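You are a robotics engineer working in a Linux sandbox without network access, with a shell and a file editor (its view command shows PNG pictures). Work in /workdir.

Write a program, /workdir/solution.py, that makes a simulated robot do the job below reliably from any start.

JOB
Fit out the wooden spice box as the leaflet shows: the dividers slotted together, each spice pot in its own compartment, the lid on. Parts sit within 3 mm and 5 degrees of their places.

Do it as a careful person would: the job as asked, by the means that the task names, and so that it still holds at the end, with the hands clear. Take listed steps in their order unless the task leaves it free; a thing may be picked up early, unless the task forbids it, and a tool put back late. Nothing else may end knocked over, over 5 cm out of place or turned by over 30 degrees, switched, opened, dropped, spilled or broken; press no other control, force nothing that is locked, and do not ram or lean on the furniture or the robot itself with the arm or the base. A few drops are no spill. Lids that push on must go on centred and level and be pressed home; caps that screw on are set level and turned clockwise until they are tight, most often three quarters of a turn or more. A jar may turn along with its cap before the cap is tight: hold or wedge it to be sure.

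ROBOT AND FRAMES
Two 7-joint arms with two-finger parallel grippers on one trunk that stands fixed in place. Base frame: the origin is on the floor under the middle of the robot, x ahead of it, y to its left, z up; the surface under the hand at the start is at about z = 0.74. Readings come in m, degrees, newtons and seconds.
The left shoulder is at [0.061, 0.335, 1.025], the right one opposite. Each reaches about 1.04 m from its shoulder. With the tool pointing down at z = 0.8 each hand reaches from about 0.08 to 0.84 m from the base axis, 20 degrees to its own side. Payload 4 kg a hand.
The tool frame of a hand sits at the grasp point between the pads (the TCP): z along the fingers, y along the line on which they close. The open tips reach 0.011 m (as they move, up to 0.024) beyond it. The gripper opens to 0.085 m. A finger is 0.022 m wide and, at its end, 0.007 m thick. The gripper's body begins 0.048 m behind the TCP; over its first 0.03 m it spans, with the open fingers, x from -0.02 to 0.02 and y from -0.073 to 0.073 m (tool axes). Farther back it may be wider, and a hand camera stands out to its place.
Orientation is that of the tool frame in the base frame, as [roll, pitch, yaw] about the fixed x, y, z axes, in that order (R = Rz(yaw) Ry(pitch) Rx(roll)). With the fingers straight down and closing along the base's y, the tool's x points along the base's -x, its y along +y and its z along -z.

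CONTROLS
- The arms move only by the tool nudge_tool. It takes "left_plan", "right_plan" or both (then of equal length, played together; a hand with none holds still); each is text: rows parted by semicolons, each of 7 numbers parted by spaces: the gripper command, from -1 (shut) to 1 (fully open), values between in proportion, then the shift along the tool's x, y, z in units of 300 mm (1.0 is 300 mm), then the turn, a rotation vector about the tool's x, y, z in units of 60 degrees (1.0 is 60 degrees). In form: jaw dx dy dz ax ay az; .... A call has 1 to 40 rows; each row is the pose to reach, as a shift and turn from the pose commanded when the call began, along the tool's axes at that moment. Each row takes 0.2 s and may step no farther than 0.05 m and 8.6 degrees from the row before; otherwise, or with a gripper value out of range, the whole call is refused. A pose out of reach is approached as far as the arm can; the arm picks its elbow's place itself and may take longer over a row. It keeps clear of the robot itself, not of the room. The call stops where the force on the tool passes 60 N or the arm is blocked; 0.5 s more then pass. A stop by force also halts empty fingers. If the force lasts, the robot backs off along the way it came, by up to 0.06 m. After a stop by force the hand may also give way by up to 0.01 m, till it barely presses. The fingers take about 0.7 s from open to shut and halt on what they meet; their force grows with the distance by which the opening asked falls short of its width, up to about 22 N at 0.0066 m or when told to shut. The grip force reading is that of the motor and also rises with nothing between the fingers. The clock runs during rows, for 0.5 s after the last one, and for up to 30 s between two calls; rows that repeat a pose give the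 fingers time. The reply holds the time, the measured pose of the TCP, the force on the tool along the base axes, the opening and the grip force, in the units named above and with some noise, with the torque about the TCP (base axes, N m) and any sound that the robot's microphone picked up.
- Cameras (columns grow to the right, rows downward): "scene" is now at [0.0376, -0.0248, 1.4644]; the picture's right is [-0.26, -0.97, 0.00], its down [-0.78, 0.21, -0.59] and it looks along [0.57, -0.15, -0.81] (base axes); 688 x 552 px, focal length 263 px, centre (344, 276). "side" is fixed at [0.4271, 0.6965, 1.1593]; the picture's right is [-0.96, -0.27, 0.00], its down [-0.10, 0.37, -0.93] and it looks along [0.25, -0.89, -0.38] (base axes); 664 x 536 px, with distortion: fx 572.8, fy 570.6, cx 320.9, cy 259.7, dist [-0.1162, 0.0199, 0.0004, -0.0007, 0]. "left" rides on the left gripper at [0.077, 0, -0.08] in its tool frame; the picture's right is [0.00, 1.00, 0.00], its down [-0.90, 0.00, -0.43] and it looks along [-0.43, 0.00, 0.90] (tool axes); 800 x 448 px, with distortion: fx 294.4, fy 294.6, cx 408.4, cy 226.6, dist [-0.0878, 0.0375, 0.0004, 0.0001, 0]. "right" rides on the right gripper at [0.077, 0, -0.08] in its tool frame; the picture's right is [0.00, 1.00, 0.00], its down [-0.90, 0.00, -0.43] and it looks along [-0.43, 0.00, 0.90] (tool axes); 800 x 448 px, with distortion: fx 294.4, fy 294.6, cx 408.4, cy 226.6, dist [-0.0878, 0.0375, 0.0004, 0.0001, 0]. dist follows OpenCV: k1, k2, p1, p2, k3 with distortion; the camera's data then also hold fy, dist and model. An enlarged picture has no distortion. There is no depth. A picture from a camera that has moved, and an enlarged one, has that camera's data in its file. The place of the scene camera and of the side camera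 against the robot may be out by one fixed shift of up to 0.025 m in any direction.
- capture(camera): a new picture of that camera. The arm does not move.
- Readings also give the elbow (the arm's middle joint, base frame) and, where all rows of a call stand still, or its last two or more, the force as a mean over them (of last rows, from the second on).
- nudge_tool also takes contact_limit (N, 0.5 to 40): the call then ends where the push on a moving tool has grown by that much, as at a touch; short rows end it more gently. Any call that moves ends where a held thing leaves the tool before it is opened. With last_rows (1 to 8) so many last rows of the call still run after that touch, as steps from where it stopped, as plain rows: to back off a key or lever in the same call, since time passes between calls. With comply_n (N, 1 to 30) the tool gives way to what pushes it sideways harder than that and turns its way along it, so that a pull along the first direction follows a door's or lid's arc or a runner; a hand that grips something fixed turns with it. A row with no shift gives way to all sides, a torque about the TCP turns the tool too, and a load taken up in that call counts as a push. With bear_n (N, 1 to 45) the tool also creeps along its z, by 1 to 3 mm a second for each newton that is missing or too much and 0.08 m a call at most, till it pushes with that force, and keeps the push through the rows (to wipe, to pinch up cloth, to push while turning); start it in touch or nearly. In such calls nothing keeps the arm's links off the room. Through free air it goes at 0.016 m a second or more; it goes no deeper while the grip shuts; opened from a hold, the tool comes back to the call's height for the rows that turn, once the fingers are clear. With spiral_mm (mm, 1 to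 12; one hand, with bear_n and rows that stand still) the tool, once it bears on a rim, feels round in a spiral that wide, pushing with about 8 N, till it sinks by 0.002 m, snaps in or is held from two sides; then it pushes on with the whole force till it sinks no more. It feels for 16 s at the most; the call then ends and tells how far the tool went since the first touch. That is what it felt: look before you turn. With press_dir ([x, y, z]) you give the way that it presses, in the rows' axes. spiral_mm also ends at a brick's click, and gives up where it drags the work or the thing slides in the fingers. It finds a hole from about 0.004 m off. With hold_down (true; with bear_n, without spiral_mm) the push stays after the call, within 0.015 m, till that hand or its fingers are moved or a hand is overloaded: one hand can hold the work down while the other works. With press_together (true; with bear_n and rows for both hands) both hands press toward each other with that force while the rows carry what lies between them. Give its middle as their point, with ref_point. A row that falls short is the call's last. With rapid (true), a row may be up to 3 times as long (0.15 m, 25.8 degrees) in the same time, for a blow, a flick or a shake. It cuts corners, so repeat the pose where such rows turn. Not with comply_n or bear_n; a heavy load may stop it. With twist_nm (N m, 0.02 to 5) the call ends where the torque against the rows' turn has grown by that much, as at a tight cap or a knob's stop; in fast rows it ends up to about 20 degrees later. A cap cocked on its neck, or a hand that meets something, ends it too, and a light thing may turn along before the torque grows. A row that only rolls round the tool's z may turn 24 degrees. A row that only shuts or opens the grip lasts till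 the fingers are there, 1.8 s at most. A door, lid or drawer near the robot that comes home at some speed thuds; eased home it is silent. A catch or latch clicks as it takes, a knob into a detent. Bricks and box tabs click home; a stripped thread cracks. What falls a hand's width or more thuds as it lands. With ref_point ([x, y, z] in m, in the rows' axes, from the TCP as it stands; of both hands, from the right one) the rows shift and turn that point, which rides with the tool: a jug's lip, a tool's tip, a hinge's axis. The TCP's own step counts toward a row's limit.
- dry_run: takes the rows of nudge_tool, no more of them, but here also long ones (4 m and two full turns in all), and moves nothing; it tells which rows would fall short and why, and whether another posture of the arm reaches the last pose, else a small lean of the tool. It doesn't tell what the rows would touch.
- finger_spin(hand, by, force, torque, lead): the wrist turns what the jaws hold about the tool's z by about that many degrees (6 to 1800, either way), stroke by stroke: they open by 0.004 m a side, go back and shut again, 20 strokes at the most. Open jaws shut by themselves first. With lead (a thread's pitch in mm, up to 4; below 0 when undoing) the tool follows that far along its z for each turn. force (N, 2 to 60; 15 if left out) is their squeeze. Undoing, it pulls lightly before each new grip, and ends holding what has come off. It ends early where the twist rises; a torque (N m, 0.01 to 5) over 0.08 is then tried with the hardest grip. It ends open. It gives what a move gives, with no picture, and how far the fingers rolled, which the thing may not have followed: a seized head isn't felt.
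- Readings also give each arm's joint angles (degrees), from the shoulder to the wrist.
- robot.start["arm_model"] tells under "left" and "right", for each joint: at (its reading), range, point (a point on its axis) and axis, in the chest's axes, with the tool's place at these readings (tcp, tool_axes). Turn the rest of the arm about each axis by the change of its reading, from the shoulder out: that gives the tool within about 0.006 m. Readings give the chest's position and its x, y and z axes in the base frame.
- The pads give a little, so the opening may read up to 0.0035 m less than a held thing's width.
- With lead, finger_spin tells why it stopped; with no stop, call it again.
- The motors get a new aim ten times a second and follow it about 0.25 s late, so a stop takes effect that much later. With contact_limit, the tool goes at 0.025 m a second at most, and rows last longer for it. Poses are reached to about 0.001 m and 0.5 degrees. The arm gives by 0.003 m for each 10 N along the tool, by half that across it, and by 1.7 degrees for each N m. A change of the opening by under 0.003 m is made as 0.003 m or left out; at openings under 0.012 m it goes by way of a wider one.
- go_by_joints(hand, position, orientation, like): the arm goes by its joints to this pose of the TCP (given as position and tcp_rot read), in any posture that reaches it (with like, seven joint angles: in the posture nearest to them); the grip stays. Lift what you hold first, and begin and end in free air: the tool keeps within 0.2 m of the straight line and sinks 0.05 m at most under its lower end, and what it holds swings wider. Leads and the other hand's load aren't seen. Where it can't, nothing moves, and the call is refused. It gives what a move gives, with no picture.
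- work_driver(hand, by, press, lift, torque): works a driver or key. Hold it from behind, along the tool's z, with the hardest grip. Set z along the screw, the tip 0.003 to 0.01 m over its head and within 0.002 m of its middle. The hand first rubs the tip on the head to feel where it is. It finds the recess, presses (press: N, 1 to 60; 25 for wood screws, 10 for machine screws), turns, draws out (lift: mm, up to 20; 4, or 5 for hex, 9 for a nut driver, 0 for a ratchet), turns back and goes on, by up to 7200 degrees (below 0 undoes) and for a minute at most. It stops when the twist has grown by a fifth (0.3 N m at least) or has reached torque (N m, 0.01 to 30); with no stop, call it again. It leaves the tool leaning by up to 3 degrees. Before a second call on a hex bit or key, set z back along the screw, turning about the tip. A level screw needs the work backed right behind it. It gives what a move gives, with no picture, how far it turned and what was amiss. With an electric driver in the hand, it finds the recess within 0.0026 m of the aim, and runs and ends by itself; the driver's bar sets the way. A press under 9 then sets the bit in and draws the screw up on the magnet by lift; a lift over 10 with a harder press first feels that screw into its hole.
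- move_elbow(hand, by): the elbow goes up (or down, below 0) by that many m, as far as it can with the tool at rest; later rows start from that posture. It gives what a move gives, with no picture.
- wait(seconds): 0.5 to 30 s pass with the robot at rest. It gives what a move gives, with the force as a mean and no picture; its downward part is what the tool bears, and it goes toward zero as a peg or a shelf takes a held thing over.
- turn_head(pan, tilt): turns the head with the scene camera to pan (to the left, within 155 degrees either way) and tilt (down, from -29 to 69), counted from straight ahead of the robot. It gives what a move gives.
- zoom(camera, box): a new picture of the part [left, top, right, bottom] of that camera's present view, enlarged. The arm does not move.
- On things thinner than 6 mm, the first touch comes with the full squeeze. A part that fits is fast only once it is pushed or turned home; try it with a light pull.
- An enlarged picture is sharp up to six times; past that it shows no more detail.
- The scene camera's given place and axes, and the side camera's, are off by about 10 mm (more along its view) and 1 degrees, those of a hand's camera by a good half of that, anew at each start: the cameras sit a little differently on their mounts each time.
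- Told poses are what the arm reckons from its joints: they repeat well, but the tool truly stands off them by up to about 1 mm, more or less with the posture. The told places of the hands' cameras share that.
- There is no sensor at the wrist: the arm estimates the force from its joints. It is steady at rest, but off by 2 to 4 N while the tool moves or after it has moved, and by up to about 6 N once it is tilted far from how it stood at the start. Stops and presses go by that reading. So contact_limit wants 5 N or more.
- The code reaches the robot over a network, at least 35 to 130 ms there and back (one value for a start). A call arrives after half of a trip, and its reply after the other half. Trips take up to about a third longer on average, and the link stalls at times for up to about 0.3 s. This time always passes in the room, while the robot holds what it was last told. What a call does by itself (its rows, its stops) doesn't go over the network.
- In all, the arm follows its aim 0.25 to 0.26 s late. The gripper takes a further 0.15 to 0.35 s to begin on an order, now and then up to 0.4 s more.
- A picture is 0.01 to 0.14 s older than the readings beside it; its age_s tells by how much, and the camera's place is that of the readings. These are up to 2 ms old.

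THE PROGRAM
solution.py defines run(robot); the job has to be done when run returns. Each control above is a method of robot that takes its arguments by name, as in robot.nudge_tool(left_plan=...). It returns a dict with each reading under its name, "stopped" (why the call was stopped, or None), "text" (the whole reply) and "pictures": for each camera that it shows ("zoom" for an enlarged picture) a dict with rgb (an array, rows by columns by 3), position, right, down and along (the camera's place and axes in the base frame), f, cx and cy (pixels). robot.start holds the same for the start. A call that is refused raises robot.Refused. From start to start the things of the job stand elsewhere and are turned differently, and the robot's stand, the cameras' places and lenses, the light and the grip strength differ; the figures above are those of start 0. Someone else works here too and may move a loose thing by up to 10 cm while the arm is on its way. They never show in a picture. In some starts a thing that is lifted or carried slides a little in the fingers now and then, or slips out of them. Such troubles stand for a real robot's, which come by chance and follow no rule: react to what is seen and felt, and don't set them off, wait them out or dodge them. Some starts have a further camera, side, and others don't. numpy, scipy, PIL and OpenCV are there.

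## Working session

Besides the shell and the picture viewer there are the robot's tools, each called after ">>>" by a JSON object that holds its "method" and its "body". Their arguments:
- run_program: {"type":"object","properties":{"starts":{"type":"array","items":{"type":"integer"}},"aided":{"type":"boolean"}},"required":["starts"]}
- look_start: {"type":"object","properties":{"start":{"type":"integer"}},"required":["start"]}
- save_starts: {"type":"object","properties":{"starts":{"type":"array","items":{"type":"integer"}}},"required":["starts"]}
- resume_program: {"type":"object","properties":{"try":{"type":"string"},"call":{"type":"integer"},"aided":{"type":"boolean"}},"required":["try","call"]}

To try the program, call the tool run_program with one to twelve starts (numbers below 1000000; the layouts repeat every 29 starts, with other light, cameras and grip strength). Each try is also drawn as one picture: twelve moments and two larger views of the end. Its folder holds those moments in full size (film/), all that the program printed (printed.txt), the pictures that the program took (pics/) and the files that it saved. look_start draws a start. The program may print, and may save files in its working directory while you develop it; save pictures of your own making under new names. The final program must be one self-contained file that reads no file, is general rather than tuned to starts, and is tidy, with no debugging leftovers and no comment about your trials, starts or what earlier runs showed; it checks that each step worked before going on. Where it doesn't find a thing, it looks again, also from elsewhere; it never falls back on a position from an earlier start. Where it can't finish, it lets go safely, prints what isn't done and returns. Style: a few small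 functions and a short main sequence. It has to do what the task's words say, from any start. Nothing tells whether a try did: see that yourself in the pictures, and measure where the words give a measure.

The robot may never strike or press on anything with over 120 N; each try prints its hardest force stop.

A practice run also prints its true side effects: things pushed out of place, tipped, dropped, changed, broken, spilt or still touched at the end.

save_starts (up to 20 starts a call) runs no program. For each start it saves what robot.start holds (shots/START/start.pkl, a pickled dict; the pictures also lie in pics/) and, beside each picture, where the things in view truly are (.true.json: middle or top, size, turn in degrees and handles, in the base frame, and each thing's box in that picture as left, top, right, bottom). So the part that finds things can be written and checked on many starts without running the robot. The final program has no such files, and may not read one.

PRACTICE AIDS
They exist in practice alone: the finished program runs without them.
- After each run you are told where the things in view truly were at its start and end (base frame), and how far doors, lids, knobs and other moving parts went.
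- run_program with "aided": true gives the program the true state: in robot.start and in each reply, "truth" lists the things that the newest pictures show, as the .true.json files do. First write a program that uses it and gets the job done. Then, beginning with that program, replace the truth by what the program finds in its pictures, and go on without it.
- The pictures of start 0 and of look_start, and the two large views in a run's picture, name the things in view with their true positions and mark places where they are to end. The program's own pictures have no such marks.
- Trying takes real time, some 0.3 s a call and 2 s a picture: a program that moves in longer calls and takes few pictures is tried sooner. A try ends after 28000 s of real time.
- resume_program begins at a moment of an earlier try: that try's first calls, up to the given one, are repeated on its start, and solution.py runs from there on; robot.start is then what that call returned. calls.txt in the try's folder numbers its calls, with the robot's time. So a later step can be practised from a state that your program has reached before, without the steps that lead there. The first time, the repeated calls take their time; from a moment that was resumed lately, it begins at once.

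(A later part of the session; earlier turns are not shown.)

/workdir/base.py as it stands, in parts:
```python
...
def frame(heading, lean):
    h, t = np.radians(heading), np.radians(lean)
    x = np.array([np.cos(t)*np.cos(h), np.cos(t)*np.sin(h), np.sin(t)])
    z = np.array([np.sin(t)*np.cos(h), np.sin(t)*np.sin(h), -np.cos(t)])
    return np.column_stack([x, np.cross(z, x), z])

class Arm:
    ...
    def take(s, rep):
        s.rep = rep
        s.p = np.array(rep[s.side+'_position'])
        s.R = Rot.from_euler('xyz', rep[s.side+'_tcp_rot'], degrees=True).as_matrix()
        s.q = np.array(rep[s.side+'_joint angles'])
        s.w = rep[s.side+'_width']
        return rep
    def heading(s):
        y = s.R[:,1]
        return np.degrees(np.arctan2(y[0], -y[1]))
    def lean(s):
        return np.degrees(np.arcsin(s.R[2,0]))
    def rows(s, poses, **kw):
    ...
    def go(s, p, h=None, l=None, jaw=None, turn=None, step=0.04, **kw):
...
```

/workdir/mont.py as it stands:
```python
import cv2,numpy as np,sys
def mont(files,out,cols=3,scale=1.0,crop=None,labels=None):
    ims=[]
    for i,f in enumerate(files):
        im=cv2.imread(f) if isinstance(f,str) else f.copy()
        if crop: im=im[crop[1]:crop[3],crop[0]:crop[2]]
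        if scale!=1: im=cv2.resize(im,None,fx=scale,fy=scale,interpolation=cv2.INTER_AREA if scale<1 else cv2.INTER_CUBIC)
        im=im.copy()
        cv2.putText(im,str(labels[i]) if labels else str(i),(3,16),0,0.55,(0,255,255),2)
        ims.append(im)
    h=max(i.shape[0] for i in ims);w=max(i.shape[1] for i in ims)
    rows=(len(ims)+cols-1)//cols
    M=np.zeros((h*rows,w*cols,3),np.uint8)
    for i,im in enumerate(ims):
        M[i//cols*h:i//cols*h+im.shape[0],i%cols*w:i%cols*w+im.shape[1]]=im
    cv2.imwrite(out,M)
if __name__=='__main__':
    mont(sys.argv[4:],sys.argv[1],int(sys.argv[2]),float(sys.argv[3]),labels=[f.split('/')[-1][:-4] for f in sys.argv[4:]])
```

View /workdir/v/a.png

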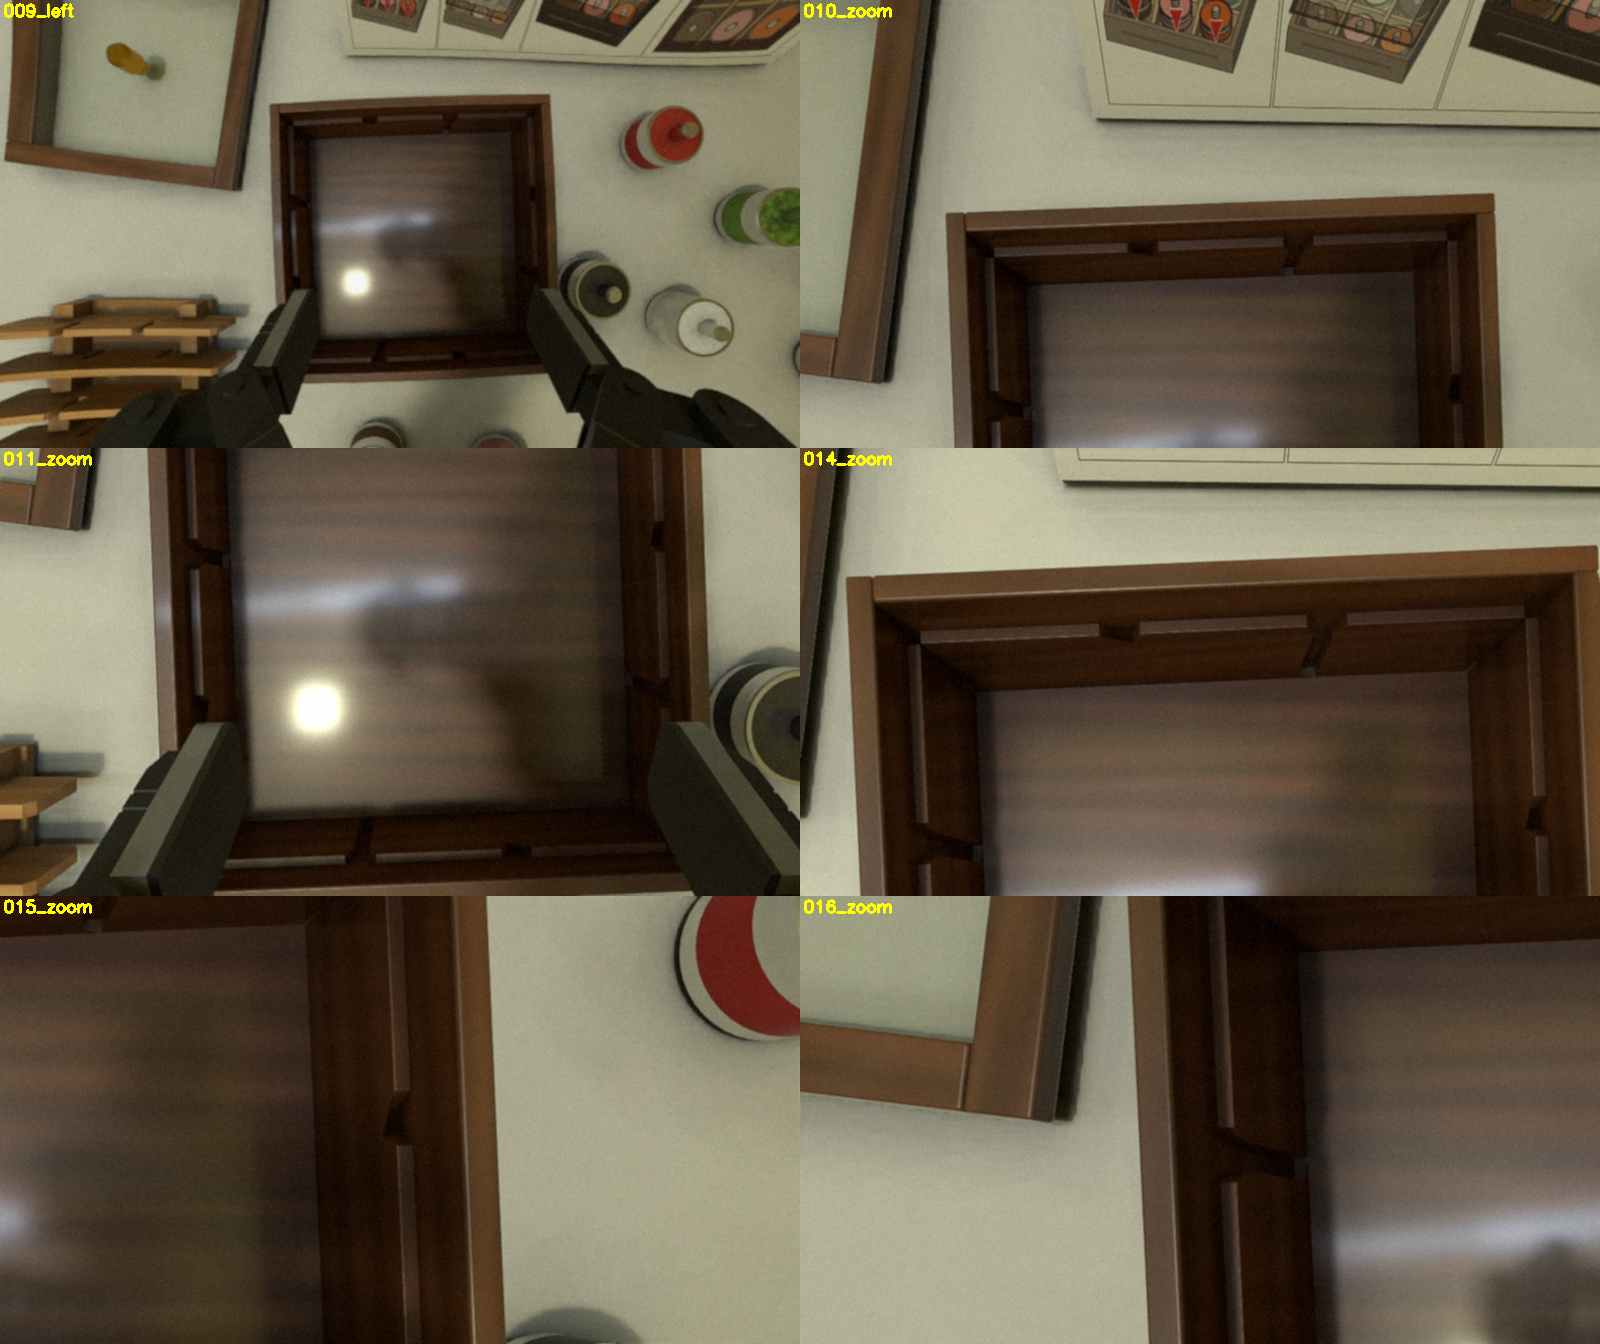

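```bash
cd /workdir; python3 -c "
from mont import *
P='runs/005_start0/pics/'
def g(f):
    im=cv2.imread(P+f+'_zoom.png').astype(np.float32)
    im=cv2.GaussianBlur(im,(0,0),1.0)
    return np.clip((im/110)**0.7*255,0,255).astype(np.uint8)
mont([g(x) for x in ['014','015','016','019','020','021']],'v/a.png',2)
mont([P+x+'_zoom.png' for x in ['032','033','034','035']],'v/b.png',2)
"
```

```text
(no output)
```

View /workdir/v/a.png

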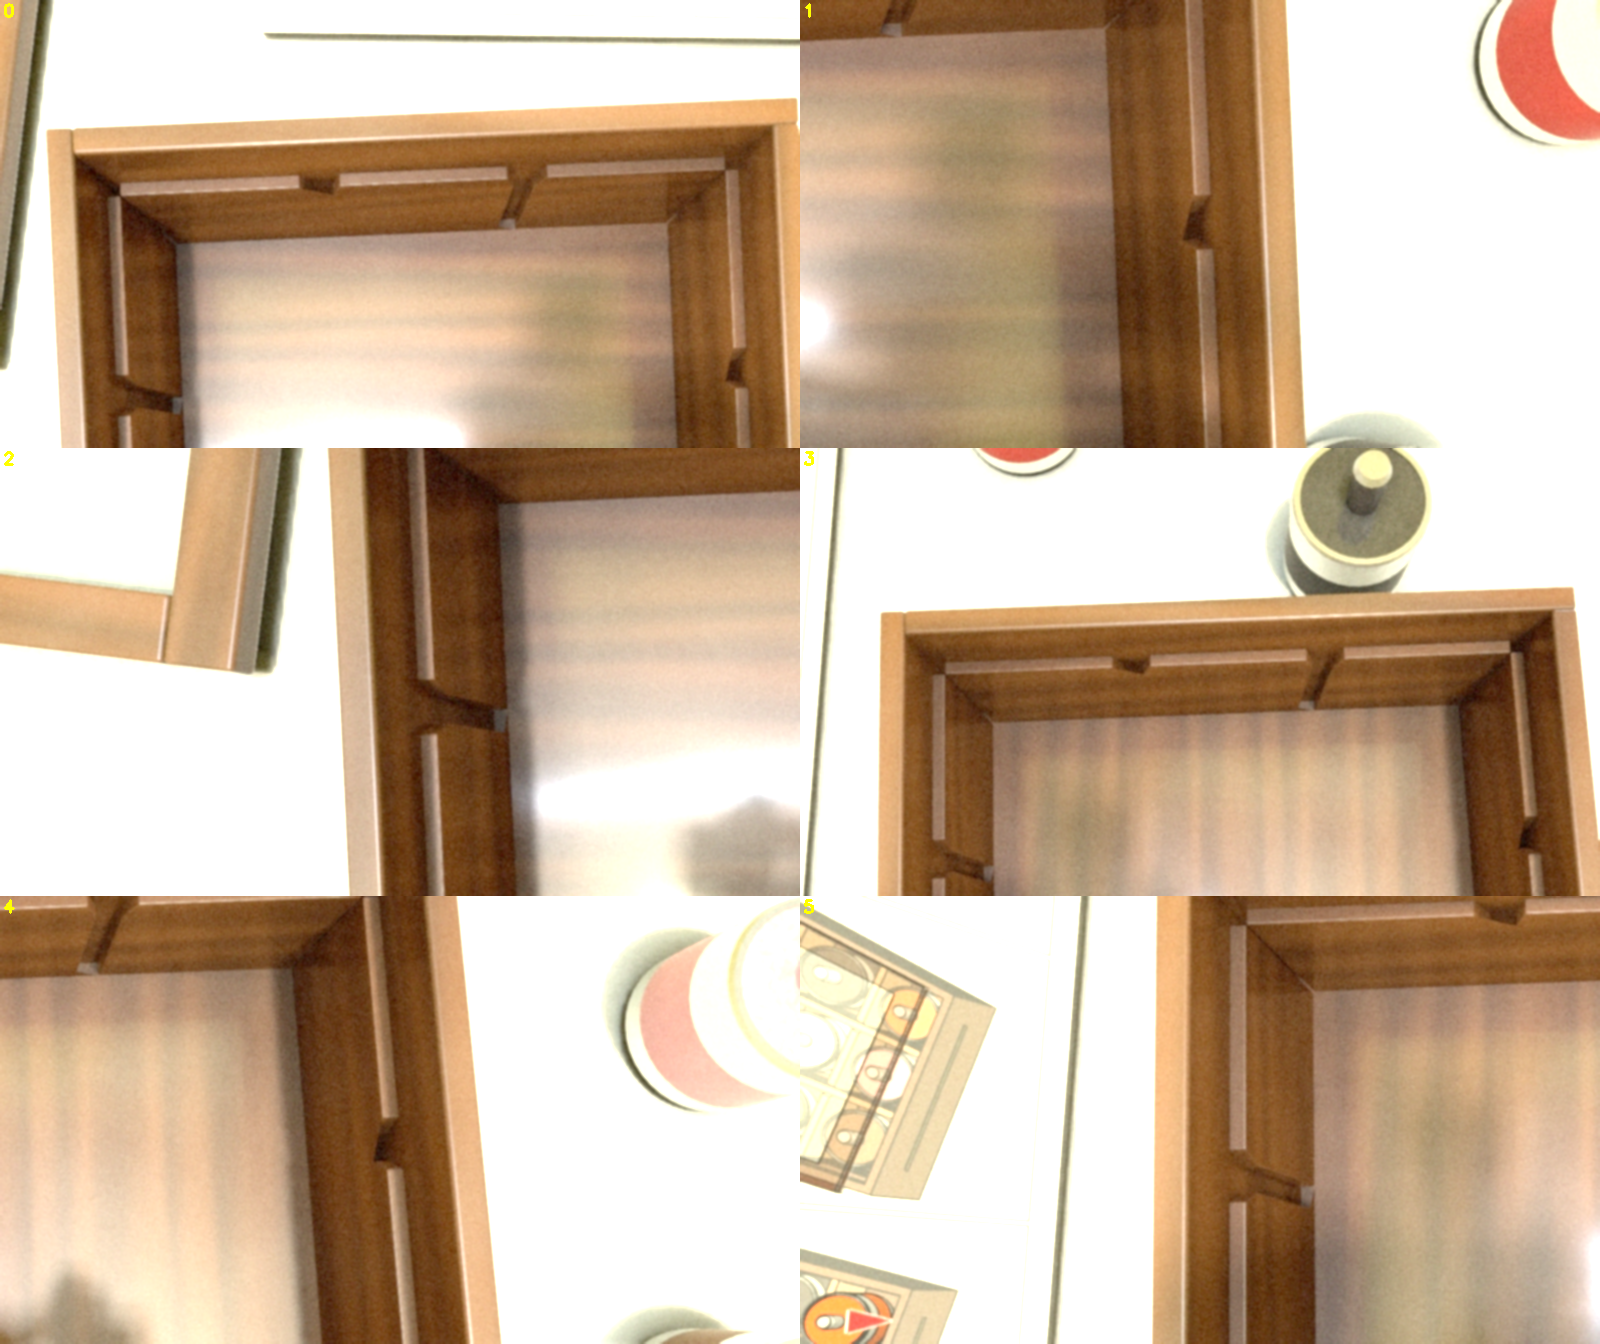

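View /workdir/v/b.png

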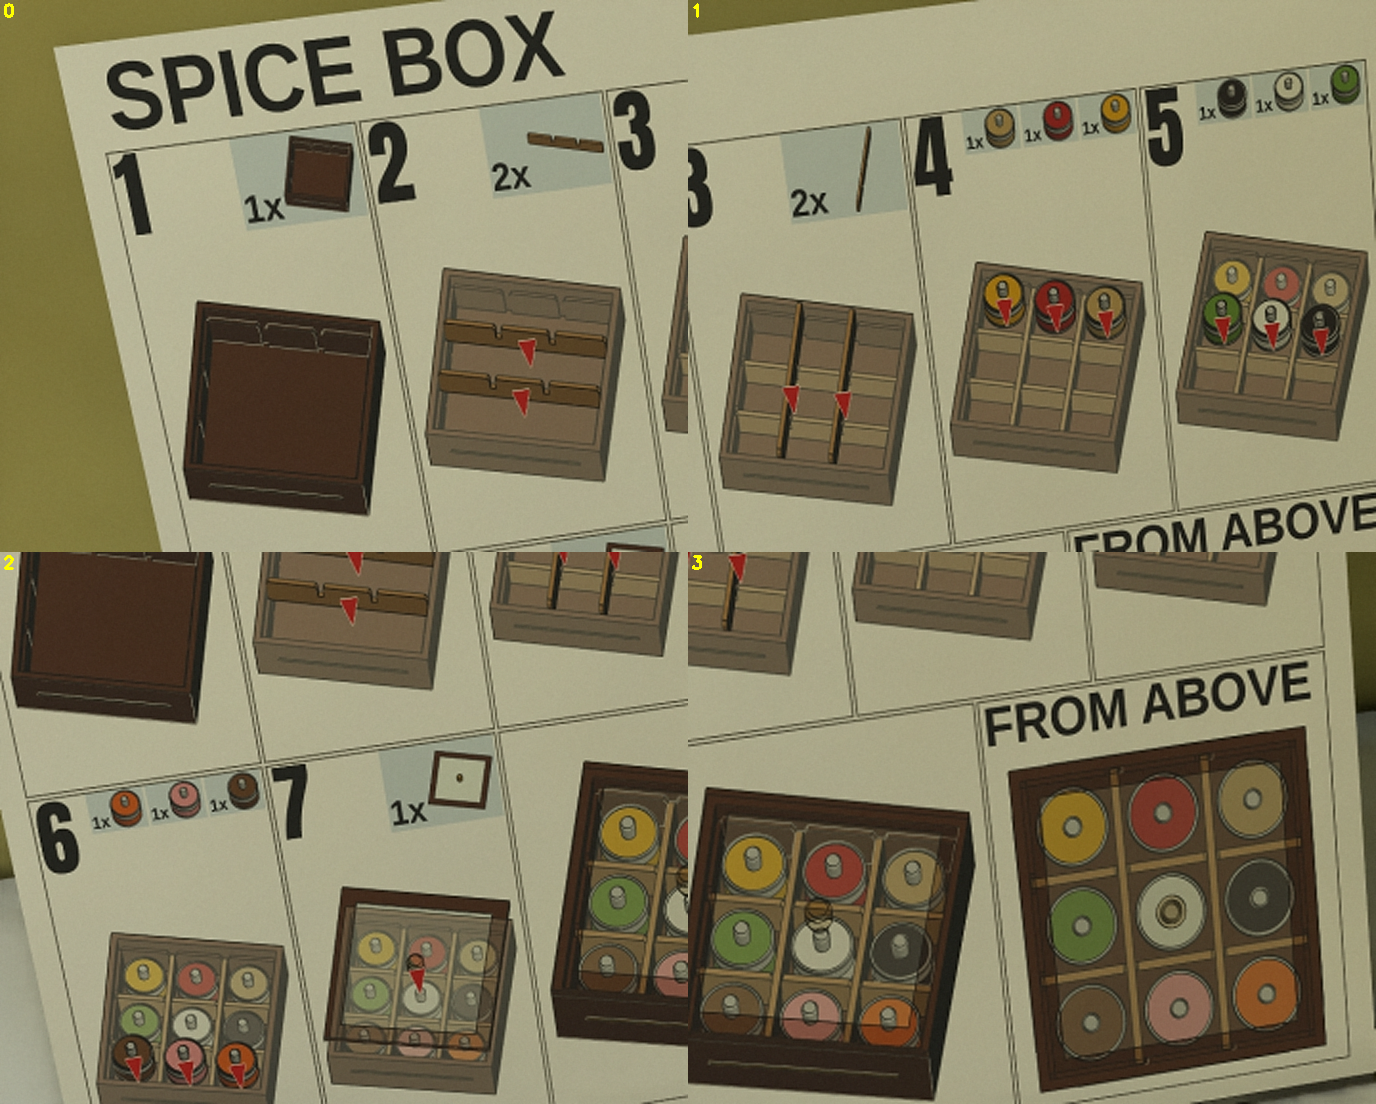

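View /workdir/runs/005_start0/pics/026_zoom.png

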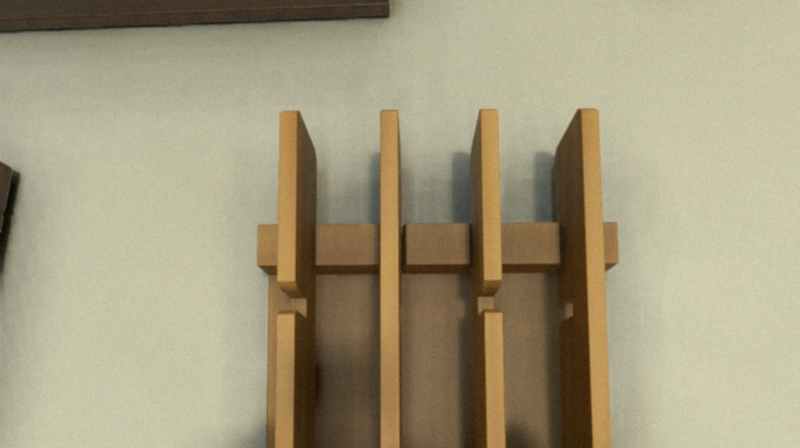

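```bash
cd /workdir; cat > geo.py <<'E'
import json, numpy as np, cv2
from scipy.spatial.transform import Rotation as Rot
from scipy.optimize import least_squares
from scipy import ndimage as ndi

class View:
    def __init__(s, pic):
        s.rgb=pic['rgb'].astype(np.float32)
        A=np.column_stack([pic['right'],pic['down'],pic['along']])
        s.R0=Rot.from_matrix(A).as_matrix(); s.p0=np.array(pic['position'],float)
        s.f=np.array([pic['f'],pic.get('fy',pic['f'])]); s.c=np.array([pic['cx'],pic['cy']])-0.5
        s.dist=pic.get('dist')
        s.fix(np.zeros(6))
    def fix(s,e):
        s.p=s.p0+s.R0@e[:3]; s.R=s.R0@Rot.from_rotvec(e[3:6]).as_matrix()
    def px(s,P):
        q=(P-s.p)@s.R
        n=q[...,:2]/np.maximum(q[...,2:],1e-3)
        if s.dist is not None:
            k1,k2,p1,p2,_=s.dist
            x,y=n[...,0],n[...,1]; r=x*x+y*y; g=1+k1*r+k2*r*r
            n=np.stack([x*g+2*p1*x*y+p2*(r+2*x*x), y*g+p1*(r+2*y*y)+2*p2*x*y],-1)
        return n*s.f+s.c
    def at(s,uv,img=None):
        img=s.rgb if img is None else img
        sh=uv.shape[:-1]
        m=uv.reshape(sh[0],-1,2).astype(np.float32)
        return cv2.remap(img,m,None,cv2.INTER_LINEAR).reshape(sh+img.shape[2:])
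    def ortho(s,c,half,z,res,yaw=0):
        g=np.arange(-half,half+res/2,res)
        a,b=np.meshgrid(-g,-g,indexing='ij')
        cs,sn=np.cos(yaw),np.sin(yaw)
        P=np.stack([c[0]+cs*a-sn*b,c[1]+sn*a+cs*b,a*0+z],-1)
        return s.at(s.px(P))
def load(f):
    d=json.load(open(f[:-4]+'.json')); d['rgb']=cv2.imread(f)[...,::-1]
    return View(d)
def save(f,im,gain=1,gamma=1):
    cv2.imwrite(f,np.clip((np.maximum(im,0)*gain/255)**gamma*255,0,255).astype(np.uint8)[...,::-1])
E
cat > cal0.py <<'E'
from geo import *
import glob
V=[load(f) for f in sorted(glob.glob('runs/005_start0/pics/0[012]*.png')) if '000_' not in f and '026' not in f]
def square(half,z,n=40,lim=0.095):
    t=np.linspace(-lim,lim,n);P=[];N=[]
    for k in range(4):
        u=np.array([np.cos(k*np.pi/2),np.sin(k*np.pi/2),0]);v=np.array([-u[1],u[0],0])
        P.append(u*half+t[:,None]*v+[0,0,z]);N.append(np.tile(u,(n,1)))
    return np.concatenate(P),np.concatenate(N)
def model(x):
    P,N=square(0.108,0.808)
    R=Rot.from_euler('z',x[2]).as_matrix()
    return P@R.T+[x[0],x[1],0],N@R.T
def measure(v,P,N,w):
    uv=v.px(P); T=np.cross(N,[0,0,1]); t=v.px(P+T*1e-3)-uv; t/=np.linalg.norm(t,axis=1)[:,None]
    n=np.stack([t[:,1],-t[:,0]],1); sc=((v.px(P+N*1e-3)-uv)*n).sum(1); n*=np.sign(sc)[:,None]; sc=np.abs(sc)
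    W=max(3,w*1000*np.median(sc)); s=np.arange(-W,W+.1,0.5)
    g=cv2.GaussianBlur(v.rgb.mean(2),(0,0),0.8)
    G=uv[:,None,None]+s[None,:,None,None]*n[:,None,None]+np.arange(-3,4)[None,None,:,None]*t[:,None,None]
    pr=v.at(G,g).mean(2); d=np.gradient(pr,axis=1)
    k=d[:,1:-1].argmax(1)+1; i=np.arange(len(k))
    a,b,c=d[i,k-1],d[i,k],d[i,k+1]
    off=s[k]+0.5*np.clip(0.5*(a-c)/np.minimum(a-2*b+c,-1e-6),-1,1)
    H,Wd=g.shape
    ok=(b>3)&(uv[:,0]>W)&(uv[:,0]<Wd-W)&(uv[:,1]>W)&(uv[:,1]<H-W)
    return ok,uv+n*off[:,None],n/sc[:,None]
x=np.array([0.702,-0.076,np.radians(3),0,0,0,0,0,0.])
for w in [0.012,0.005,0.002,0.001]:
    for v in V: v.fix(x[3:])
    M=[measure(v,*model(x),w) for v in V]
    def res(x,split=False):
        P,_=model(x);r=[]
        for v,(ok,q,n) in zip(V,M):
            v.fix(x[3:]); r.append(((v.px(P)-q)*n).sum(1)[ok])
        return r if split else np.concatenate(r+[x[3:6]/0.005,x[6:]/0.01])
    x=least_squares(res,x,loss='cauchy',f_scale=max(w*150,0.2),x_scale=0.001).x
    print(w,x[:2],np.degrees(x[2]),x[3:6]*1000,np.degrees(x[6:]),[ (len(r),round(float(np.median(r)),2),round(float(np.median(np.abs(r))),2)) for r in res(x,True)])
np.save('cal0.npy',x)
def grid(im,half,res,step=0.01):
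    im=im.copy();n=im.shape[0]
    for k in np.arange(-int(half/step),int(half/step)+1):
        p=int(round((half+k*step)/res))
        im[p,::4]=(0,255,255);im[::4,p]=(0,255,255)
    return im
save('v/a.png',grid(V[3].ortho(x[:2],0.12,0.786,0.00016,x[2]),0.12,0.00016)[:700],2,0.7)
v=load('runs/005_start0/pics/026_zoom.png');v.fix(x[3:])
save('v/b.png',grid(v.ortho([0.57,0.192],0.11,0.789,0.0002,np.radians(1)),0.11,0.0002))
E
python3 cal0.py
```

```text
0.012 [ 0.70140931 -0.0759397 ] 2.396475551227808 [-6.56382618 -2.5399029  -2.43490349] [0.39133083 0.22123784 0.04758604] [(156, -0.01, 0.11), (72, -0.03, 0.06), (58, -0.01, 0.07), (40, 0.19, 0.27), (14, 0.13, 0.13), (15, 0.29, 0.29), (53, 0.1, 0.14), (16, -0.26, 0.26), (15, -18.08, 18.08)]
0.005 [ 0.70128572 -0.07581389] 2.3778678914797586 [-6.88600652 -2.77430952 -2.54675608] [0.32949589 0.27431627 0.03033695] [(145, -0.04, 0.1), (73, -0.11, 0.11), (54, -0.08, 0.1), (56, 0.16, 0.16), (18, 0.07, 0.07), (18, 0.2, 0.2), (59, 0.08, 0.11), (19, -0.09, 0.09), (18, -0.3, 0.3)]
0.002 [ 0.70129345 -0.07580583] 2.4138992331961453 [-7.06900064 -2.76138051 -2.54070476] [0.33438627 0.30874099 0.01852265] [(142, -0.04, 0.1), (74, -0.1, 0.1), (49, -0.08, 0.08), (56, 0.16, 0.16), (19, 0.09, 0.09), (19, 0.19, 0.19), (63, 0.07, 0.09), (20, -0.07, 0.07), (20, -0.32, 0.32)]
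0.001 [ 0.70128972 -0.07578711] 2.423886991828138 [-7.11997153 -2.7319237  -2.54700269] [0.33732985 0.31572999 0.01583217] [(142, -0.04, 0.09), (75, -0.08, 0.08), (54, -0.07, 0.08), (56, 0.16, 0.16), (20, 0.07, 0.07), (19, 0.18, 0.18), (64, 0.07, 0.08), (21, -0.05, 0.05), (20, -0.34, 0.34)]
```

View /workdir/v/a.png

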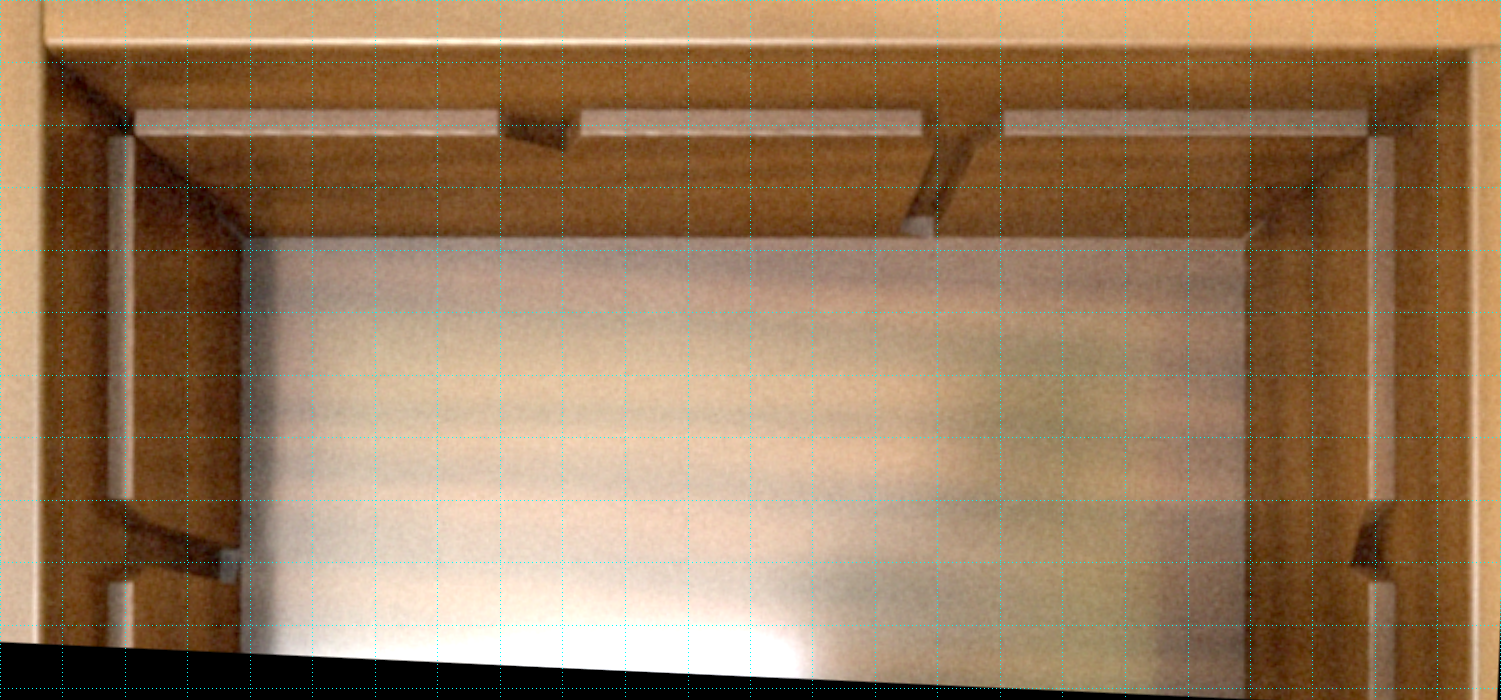

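View /workdir/v/b.png

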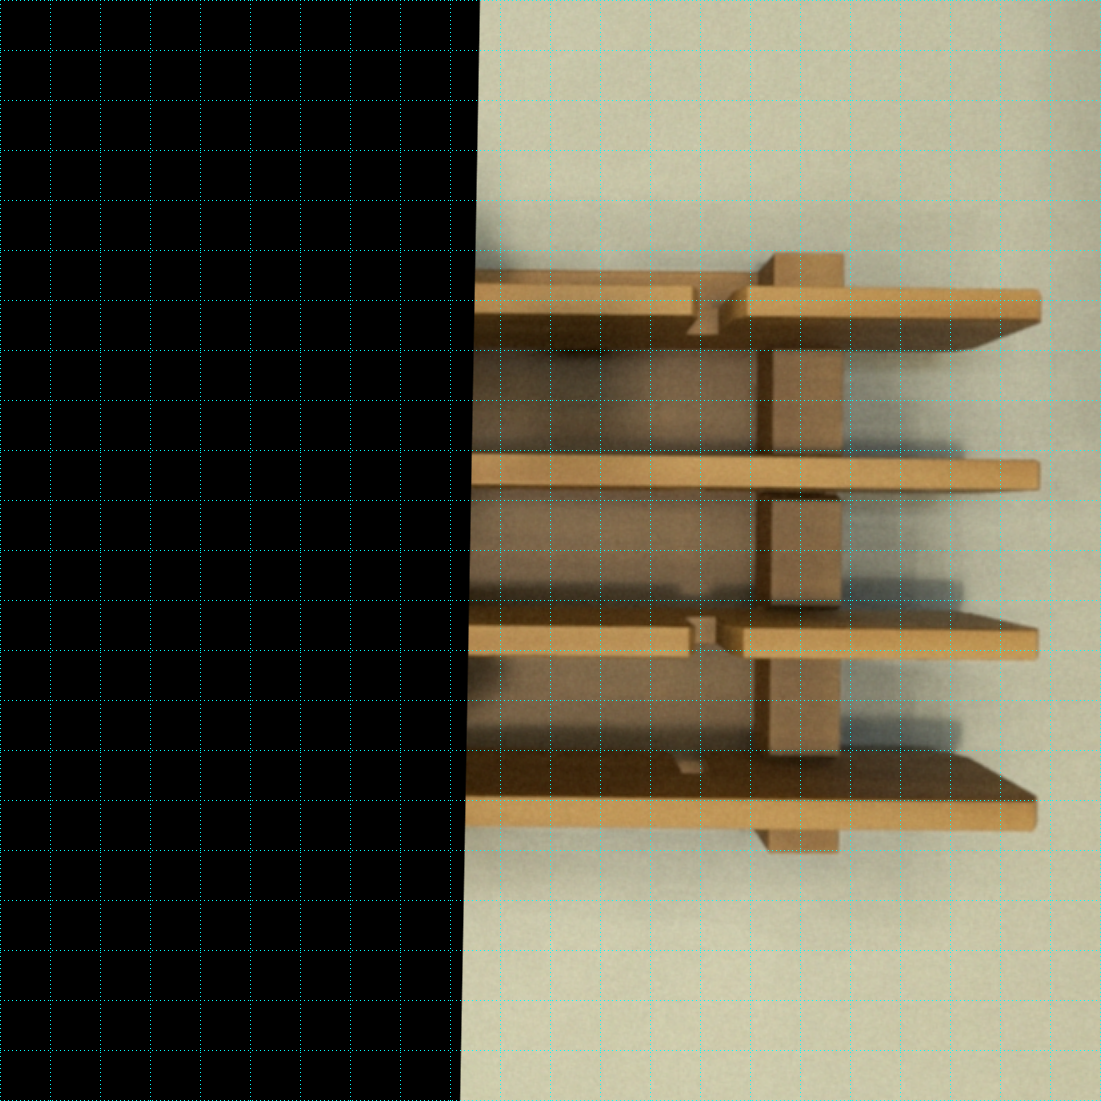

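```bash
cd /workdir; cat base.py > solution.py; cat >> solution.py <<'E'

PLAN=[['coriander','chilli','turmeric'],['mustard','salt','cardamom'],['mace','rock salt','cumin']]
SH={'left':np.array([.061,.335,1.025]),'right':np.array([.061,-.335,1.025])}
def dist(side,p,h,l): return np.linalg.norm(p-0.3095*frame(h,l)[:,2]-SH[side])
def unit(h): return np.array([np.cos(np.radians(h)),np.sin(np.radians(h)),0])
UP=np.array([0,0,1.])
LOG=[]
def tcp(tip,h,l): return np.array(tip)-0.0235*frame(h,l)[:,2]
def jaw(w): return w/0.0425-1
def run(robot):
    try: job(robot)
    finally: pickle.dump(LOG,open('log.pkl','wb'))
def job(robot):
    T={t['name']:t for t in robot.start['truth']}
    L,R=Arm(robot,'left'),Arm(robot,'right')
    def shot(A,tag,box=None):
        r=robot.zoom(camera=A.side,box=box) if box else robot.capture(camera=A.side)
        pic=list(r['pictures'].values())[0]
        LOG.append(dict(tag=tag,side=A.side,pic={k:(cv2.imencode('.png',v)[1] if k=='rgb' else v) for k,v in pic.items()},rep={k:v for k,v in A.rep.items() if k not in('pictures','truth')},truth=r['truth']))
        return r['truth']
    def settle(A,p,h,l):
        A.go(p,h,l)
        A.take(robot.wait(seconds=0.5))
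        e1=(A.p-p)*1000
        A.go(p,h,l)
        A.take(robot.wait(seconds=0.5))
        print('  settle',e1.round(1),((A.p-p)*1000).round(1),round(A.heading()-h,2),round(A.lean()-l,2))
    def grip(A,j):
        A.jaw=j; A.rows([(A.p,A.R,j)]*3)
    def near(tr,name,p):
        c=[t for t in tr if t['name']==name]
        return min(c,key=lambda t:np.linalg.norm(np.array(t['centre'])-p)) if c else None
    def show(tr,name,p):
        t=near(tr,name,p); print('   TRUE',name,t and (t['centre'],t['yaw'],t['tilt'],t['foot_top_z']))
    B=np.array(T['spice box']['centre']); by=(T['spice box']['yaw']+45)%90-45
    R.go([0.55,-0.3,1.1],0,25); shot(R,'survey')
    R.go([0.42,-0.42,1.05],0,20)
    L.go([0.6,0.15,1.1],0,25); shot(L,'survey')
    for h,l,z in [(0,25,0.93),(-45,25,0.9),(-90,30,0.93)]:
        settle(L,tcp([B[0],B[1],z],h,l)-0.02*unit(h),h,l); shot(L,'cal')
    D=[t for t in robot.start['truth'] if t['name']=='slotted divider']
    D.sort(key=lambda t:(t['tilt']>90,-t['centre'][0]))
    for i,d in enumerate(D):
        c=np.array(d['centre']); h=(d['yaw']+180)%180-180
        H=by-90 if i<2 else by
        off=(unit(by)*(0.033 if i==0 else -0.033)) if i<2 else unit(by-90)*(0.033 if i==2 else -0.033)
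        l=25
        while dist('left',tcp([*(B+off)[:2],0.85],H,l),H,l)>0.715: l+=1
        L.go(tcp([c[0],c[1],0.88],h,l),h,l,jaw=jaw(0.026))
        d=near(shot(L,'div_over'),'slotted divider',c); c=np.array(d['centre'])
        tip=np.array([c[0],c[1],0.771])+0.005*unit(h)
        settle(L,tcp(tip+UP*0.04,h,l),h,l); shot(L,'div_near')
        settle(L,tcp(tip,h,l),h,l)
        grip(L,-1); show(shot(L,'div_grip'),'slotted divider',c); shot(L,'div_gripz',[300,0,520,240])
        L.go(tcp(tip+UP*0.085,h,l),h,l,step=0.02)
        tip=B+off+0.005*unit(H)
        L.go(tcp([*tip[:2],0.856],H,l),H,l)
        tr=shot(L,'div_hover'); show(tr,'slotted divider',L.p); shot(L,'div_hoverz',[300,0,520,240])
        if L.w<0.002: print('LOST'); robot.capture(camera='scene'); return
        b=near(tr,'spice box',B); B=np.array(b['centre']); tip=B+off+0.005*unit(H)
        settle(L,tcp([*tip[:2],0.835],H,l),H,l)
        show(shot(L,'div_low'),'slotted divider',L.p)
        rep=L.go(tcp([*tip[:2],0.760],H,l),H,l,step=0.005,contact_limit=8)
        print('  tip z',(L.p+0.0235*L.R[:,2])[2], rep['text'][-200:])
        show(shot(L,'div_in'),'slotted divider',L.p)
        grip(L,jaw(0.02))
        L.go(L.p+UP*0.09)
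        tr=shot(L,'div_done'); show(tr,'slotted divider',B+off); show(tr,'spice box',B)
    L.go([0.42,0.42,1.05],0,20)
    for h,l,z in [(0,25,0.93),(45,25,0.9),(90,35,0.93)]:
        settle(R,tcp([B[0],B[1],z],h,l)-0.02*unit(h),h,l); shot(R,'cal')
    for r,row in enumerate(PLAN):
        for k,name in enumerate(row):
            name+=' pot'
            c=np.array(T[name]['centre']); goal=B+unit(by)*0.066*(1-r)+unit(by+90)*0.066*(k-1)
            rad=lambda p: np.degrees(np.arctan2(p[1]+.335,p[0]-.061))
            h,H,l=rad(c),rad(goal),20
            while max(dist('right',tcp([*c[:2],0.87],h,l),h,l),dist('right',tcp([*goal[:2],0.87],H,l),H,l))>0.715: l+=1
            if dist('right',tcp([*c[:2],0.79],h,l),h,l)<0.3: h-=90
            R.go(tcp([c[0],c[1],0.87],h,l),h,l,jaw=jaw(0.032))
            d=near(shot(R,'pot_over'),name,c)
            if d: c=np.array(d['centre'])
            dz=0.011*np.sin(np.radians(l))+0.002
            settle(R,tcp([c[0],c[1],0.81],h,l)+0.004*unit(h),h,l); shot(R,'pot_near')
            R.go(tcp([c[0],c[1],0.776+dz],h,l)+0.004*unit(h),h,l,step=0.01)
            grip(R,-1); show(shot(R,'pot_grip'),name,c)
            R.go(tcp([c[0],c[1],0.865],h,l)+0.004*unit(h),h,l,step=0.02)
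            settle(R,tcp([*goal[:2],0.865],H,l)+0.004*unit(H),H,l)
            tr=shot(R,'pot_hover'); show(tr,name,c); shot(R,'pot_hoverz',[280,150,540,380])
            if R.w<0.003: print('LOST'); robot.capture(camera='scene'); continue
            R.go(tcp([*goal[:2],0.835],H,l)+0.004*unit(H),H,l,step=0.015); shot(R,'pot_low')
            rep=R.go(tcp([*goal[:2],0.776+dz],H,l)+0.004*unit(H),H,l,step=0.005,contact_limit=6)
            print('  tip z',(R.p+0.0235*R.R[:,2])[2]-dz)
            grip(R,jaw(0.026))
            R.go(R.p+UP*0.08)
            show(shot(R,'pot_done'),name,c); print('   goal',goal.round(4))
    R.go([0.42,-0.42,1.05],0,20)
    t=T['glazed lid']; c=np.array(t['centre']); ly=(t['yaw']+45)%90-45
    rad=lambda p: np.degrees(np.arctan2(p[1]-.335,p[0]-.061))
    h=rad(c); H=h+by-ly; H+=90*round((rad(B)-H)/90); l=20
    while max(dist('left',tcp([*c[:2],0.87],h,l),h,l),dist('left',tcp([*B[:2],0.87],H,l),H,l))>0.715: l+=1
    L.go(tcp([c[0],c[1],0.89],h,l),h,l,jaw=jaw(0.04))
    d=near(shot(L,'lid_over'),'glazed lid',c); c=np.array(d['centre'])
    settle(L,tcp([c[0],c[1],0.80],h,l)+0.003*unit(h),h,l); shot(L,'lid_near')
    L.go(tcp([c[0],c[1],0.763],h,l)+0.003*unit(h),h,l,step=0.01)
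    grip(L,-1); show(shot(L,'lid_grip'),'glazed lid',c)
    L.go(tcp([c[0],c[1],0.86],h,l)+0.003*unit(h),h,l,step=0.02); shot(L,'lid_up')
    settle(L,tcp([B[0],B[1],0.86],H,l)+0.003*unit(H),H,l)
    show(shot(L,'lid_hover'),'glazed lid',c)
    L.go(tcp([B[0],B[1],0.84],H,l)+0.003*unit(H),H,l); shot(L,'lid_low')
    L.go(tcp([B[0],B[1],0.815],H,l)+0.003*unit(H),H,l,step=0.005,contact_limit=12)
    print('  tip z',(L.p+0.0235*L.R[:,2])[2])
    grip(L,jaw(0.04)); L.go(L.p+UP*0.08)
    show(shot(L,'lid_done'),'glazed lid',c)
    L.go([0.42,0.42,1.05],0,20)
    robot.zoom(camera='scene',box=[240,160,400,300])
E
cp solution.py aided1.py
```

```text
(no output)
```

>>> {"method": "run_program", "body": {"starts": [0], "aided": true}}

```text
start 0: the program ran to its end; ended at 415 s after 383 calls; force stops 0; side effects: none; picture: runs/006_start0/film.png
truly, at the start (base frame, m): spice box middle [0.702, -0.076, 0.774], turned -87.0 degrees; slotted divider middle [0.519, 0.191, 0.77], turned -89.0 degrees; slotted divider middle [0.553, 0.192, 0.77], turned -89.0 degrees; slotted divider middle [0.587, 0.192, 0.77], turned -89.0 degrees; slotted divider middle [0.621, 0.193, 0.77], turned -89.0 degrees; turmeric pot middle [0.671, -0.496, 0.765], turned -29.0 degrees; chilli pot middle [0.796, -0.31, 0.765], turned 17.0 degrees; coriander pot middle [0.459, -0.44, 0.765], turned -89.0 degrees; cardamom pot middle [0.723, -0.41, 0.765], turned 80.0 degrees; salt pot middle [0.622, -0.339, 0.765], turned -52.0 degrees; mustard pot middle [0.656, -0.244, 0.765], turned 29.0 degrees; cumin pot middle [0.49, -0.04, 0.765], turned -83.0 degrees; rock salt pot middle [0.477, -0.159, 0.765], turned 159.0 degrees; mace pot middle [0.583, -0.482, 0.765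], turned 131.0 degrees; glazed lid middle [0.865, 0.191, 0.758], turned -97.0 degrees; divider rest middle [0.57, 0.192, 0.752], turned -89.0 degrees
truly, at the end (base frame, m): spice box middle [0.702, -0.076, 0.774], turned -87.0 degrees; slotted divider middle [0.701, -0.043, 0.768], turned 3.0 degrees; slotted divider middle [0.67, -0.077, 0.768], turned -87.0 degrees; slotted divider middle [0.705, -0.109, 0.768], turned 3.0 degrees; slotted divider middle [0.736, -0.074, 0.768], turned -87.0 degrees; turmeric pot middle [0.765, -0.008, 0.774], turned 11.0 degrees; chilli pot middle [0.769, -0.074, 0.774], turned 36.0 degrees; coriander pot middle [0.773, -0.139, 0.774], turned -60.0 degrees; cardamom pot middle [0.699, -0.011, 0.774], turned 113.0 degrees; salt pot middle [0.703, -0.077, 0.774], turned -28.0 degrees; mustard pot middle [0.706, -0.143, 0.774], turned 36.0 degrees; cumin pot middle [0.633, -0.015, 0.774], turned -87.0 degrees; rock salt pot middle [0.638, -0.08, 0.774], turned 159.0 degrees; mace pot middle [0.64, -0.147, 0.774], turned 164.0 degrees; glazed lid middle [0.702, -0.076, 0.82], turned -87.0 degrees; green mould lid middle [0.6, 0.39, 0.75], turned -90.0 degrees
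0.1 [-46.7  -3.5 -24.9 112.3 -11.2  52.7  26.8] w 0.0259 F [1.3, -0.4, -0.8] None []
left rows 13 real 1.8 t 390.9 [0.8568 0.1924 0.9112] h -9.8 l 20.8 [ 14.1  66.3  24.5  23.6 -24.1  71.4   5.5] w 0.04 F [-1.4, 1.2, -0.5] None []
left rows 3 real 0.7 t 392.3 [0.8596 0.191  0.8217] h -10.4 l 21.1 [ 15.2  69.3  22.5  33.6 -24.6  58.5   8.8] w 0.04 F [-1.4, -0.2, -0.3] None []
left rows 1 real 0.4 t 394.2 [0.8598 0.1913 0.8213] h -10.4 l 21.1 [ 15.2  69.4  22.5  33.7 -24.6  58.4   8.9] w 0.04 F [-0.9, -0.8, 0.0] None []
  settle [ 0.1 -0.7  0.6] [ 0.1 -0.7 -0.7] -0.25 0.1
left rows 4 real 0.7 t 396.9 [0.8594 0.1931 0.7851] h -9.9 l 21.1 [ 15.3  71.4  21.9  35.8 -24.8  54.3   9.1] w 0.04 F [-0.9, 0.3, 0.2] None []
left rows 3 real 1.2 t 398.4 [0.8593 0.1923 0.7849] h -9.9 l 21.1 [ 15.3  71.4  21.8  36.  -24.8  54.2   9.2] w 0.022 F [-1.3, -0.5, -0.1] None []
   TRUE glazed lid ([0.865, 0.192, 0.758], -97.0, 0, [0.74, 0.776])
left rows 5 real 1.4 t 400.3 [0.86   0.1928 0.8831] h -10.3 l 20.7 [ 13.9  67.4  22.3  26.1 -22.9  67.6   6.6] w 0.022 F [-1.3, -0.4, -3.6] None []
left rows 8 real 1.7 t 402.5 [ 0.6968 -0.0758  0.8805] h -0.4 l 21.3 [ 49.2  60.6  35.   46.3 -20.3  60.7 -27.4] w 0.022 F [-2.0, 0.3, -4.5] None []
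left rows 1 real 0.6 t 404.4 [ 0.6961 -0.0763  0.8817] h 0.2 l 21.2 [ 49.2  60.5  34.9  46.4 -20.5  60.8 -27.9] w 0.022 F [-1.7, 0.6, -4.1] None []
  settle [ 0.6 -0.7 -0.8] [-0.5 -0.2 -0.4] 0.35 0.1
   TRUE glazed lid ([0.702, -0.076, 0.855], -87.0, 0, [0.836, 0.873])
left rows 1 real 0.6 t 406.4 [ 0.6971 -0.0755  0.8638] h -0.3 l 20.8 [ 48.9  61.4  34.1  47.5 -20.8  58.9 -27.1] w 0.022 F [-1.6, -0.8, -2.7] None []
left rows 6 real 2.3 t 408.5 [ 0.6969 -0.0765  0.8467] h -0.3 l 21.4 [ 49.4  62.1  33.8  49.5 -20.6  55.7 -27.3] w 0.022 F [-1.3, -0.2, -1.8] stopped in row 6 (left hand): the force on the tool changed by as much as was asked; the commanded pose now lies on the row's line, as far along as the tool got []
  tip z 0.824820221652081
left rows 3 real 1.5 t 410.0 [ 0.6964 -0.0765  0.8465] h -0.3 l 20.9 [ 49.1  62.4  33.7  48.7 -20.7  56.7 -27.3] w 0.0403 F [-1.2, 0.0, 0.4] None []
left rows 2 real 0.5 t 411.0 [ 0.6963 -0.0758  0.9267] h -0.3 l 20.9 [ 47.8  58.4  34.1  41.3 -18.9  67.1 -28. ] w 0.0403 F [-0.3, 0.4, 0.3] None []
   TRUE glazed lid ([0.702, -0.076, 0.82], -87.0, 0, [0.802, 0.838])
left rows 15 real 1.7 t 414.9 [0.4174 0.4192 1.0485] h -0.1 l 20.3 [ 38.5  -9.1  51.5 115.    2.7  51.   12.6] w 0.0403 F [-1.8, -0.9, 0.4] None []
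```

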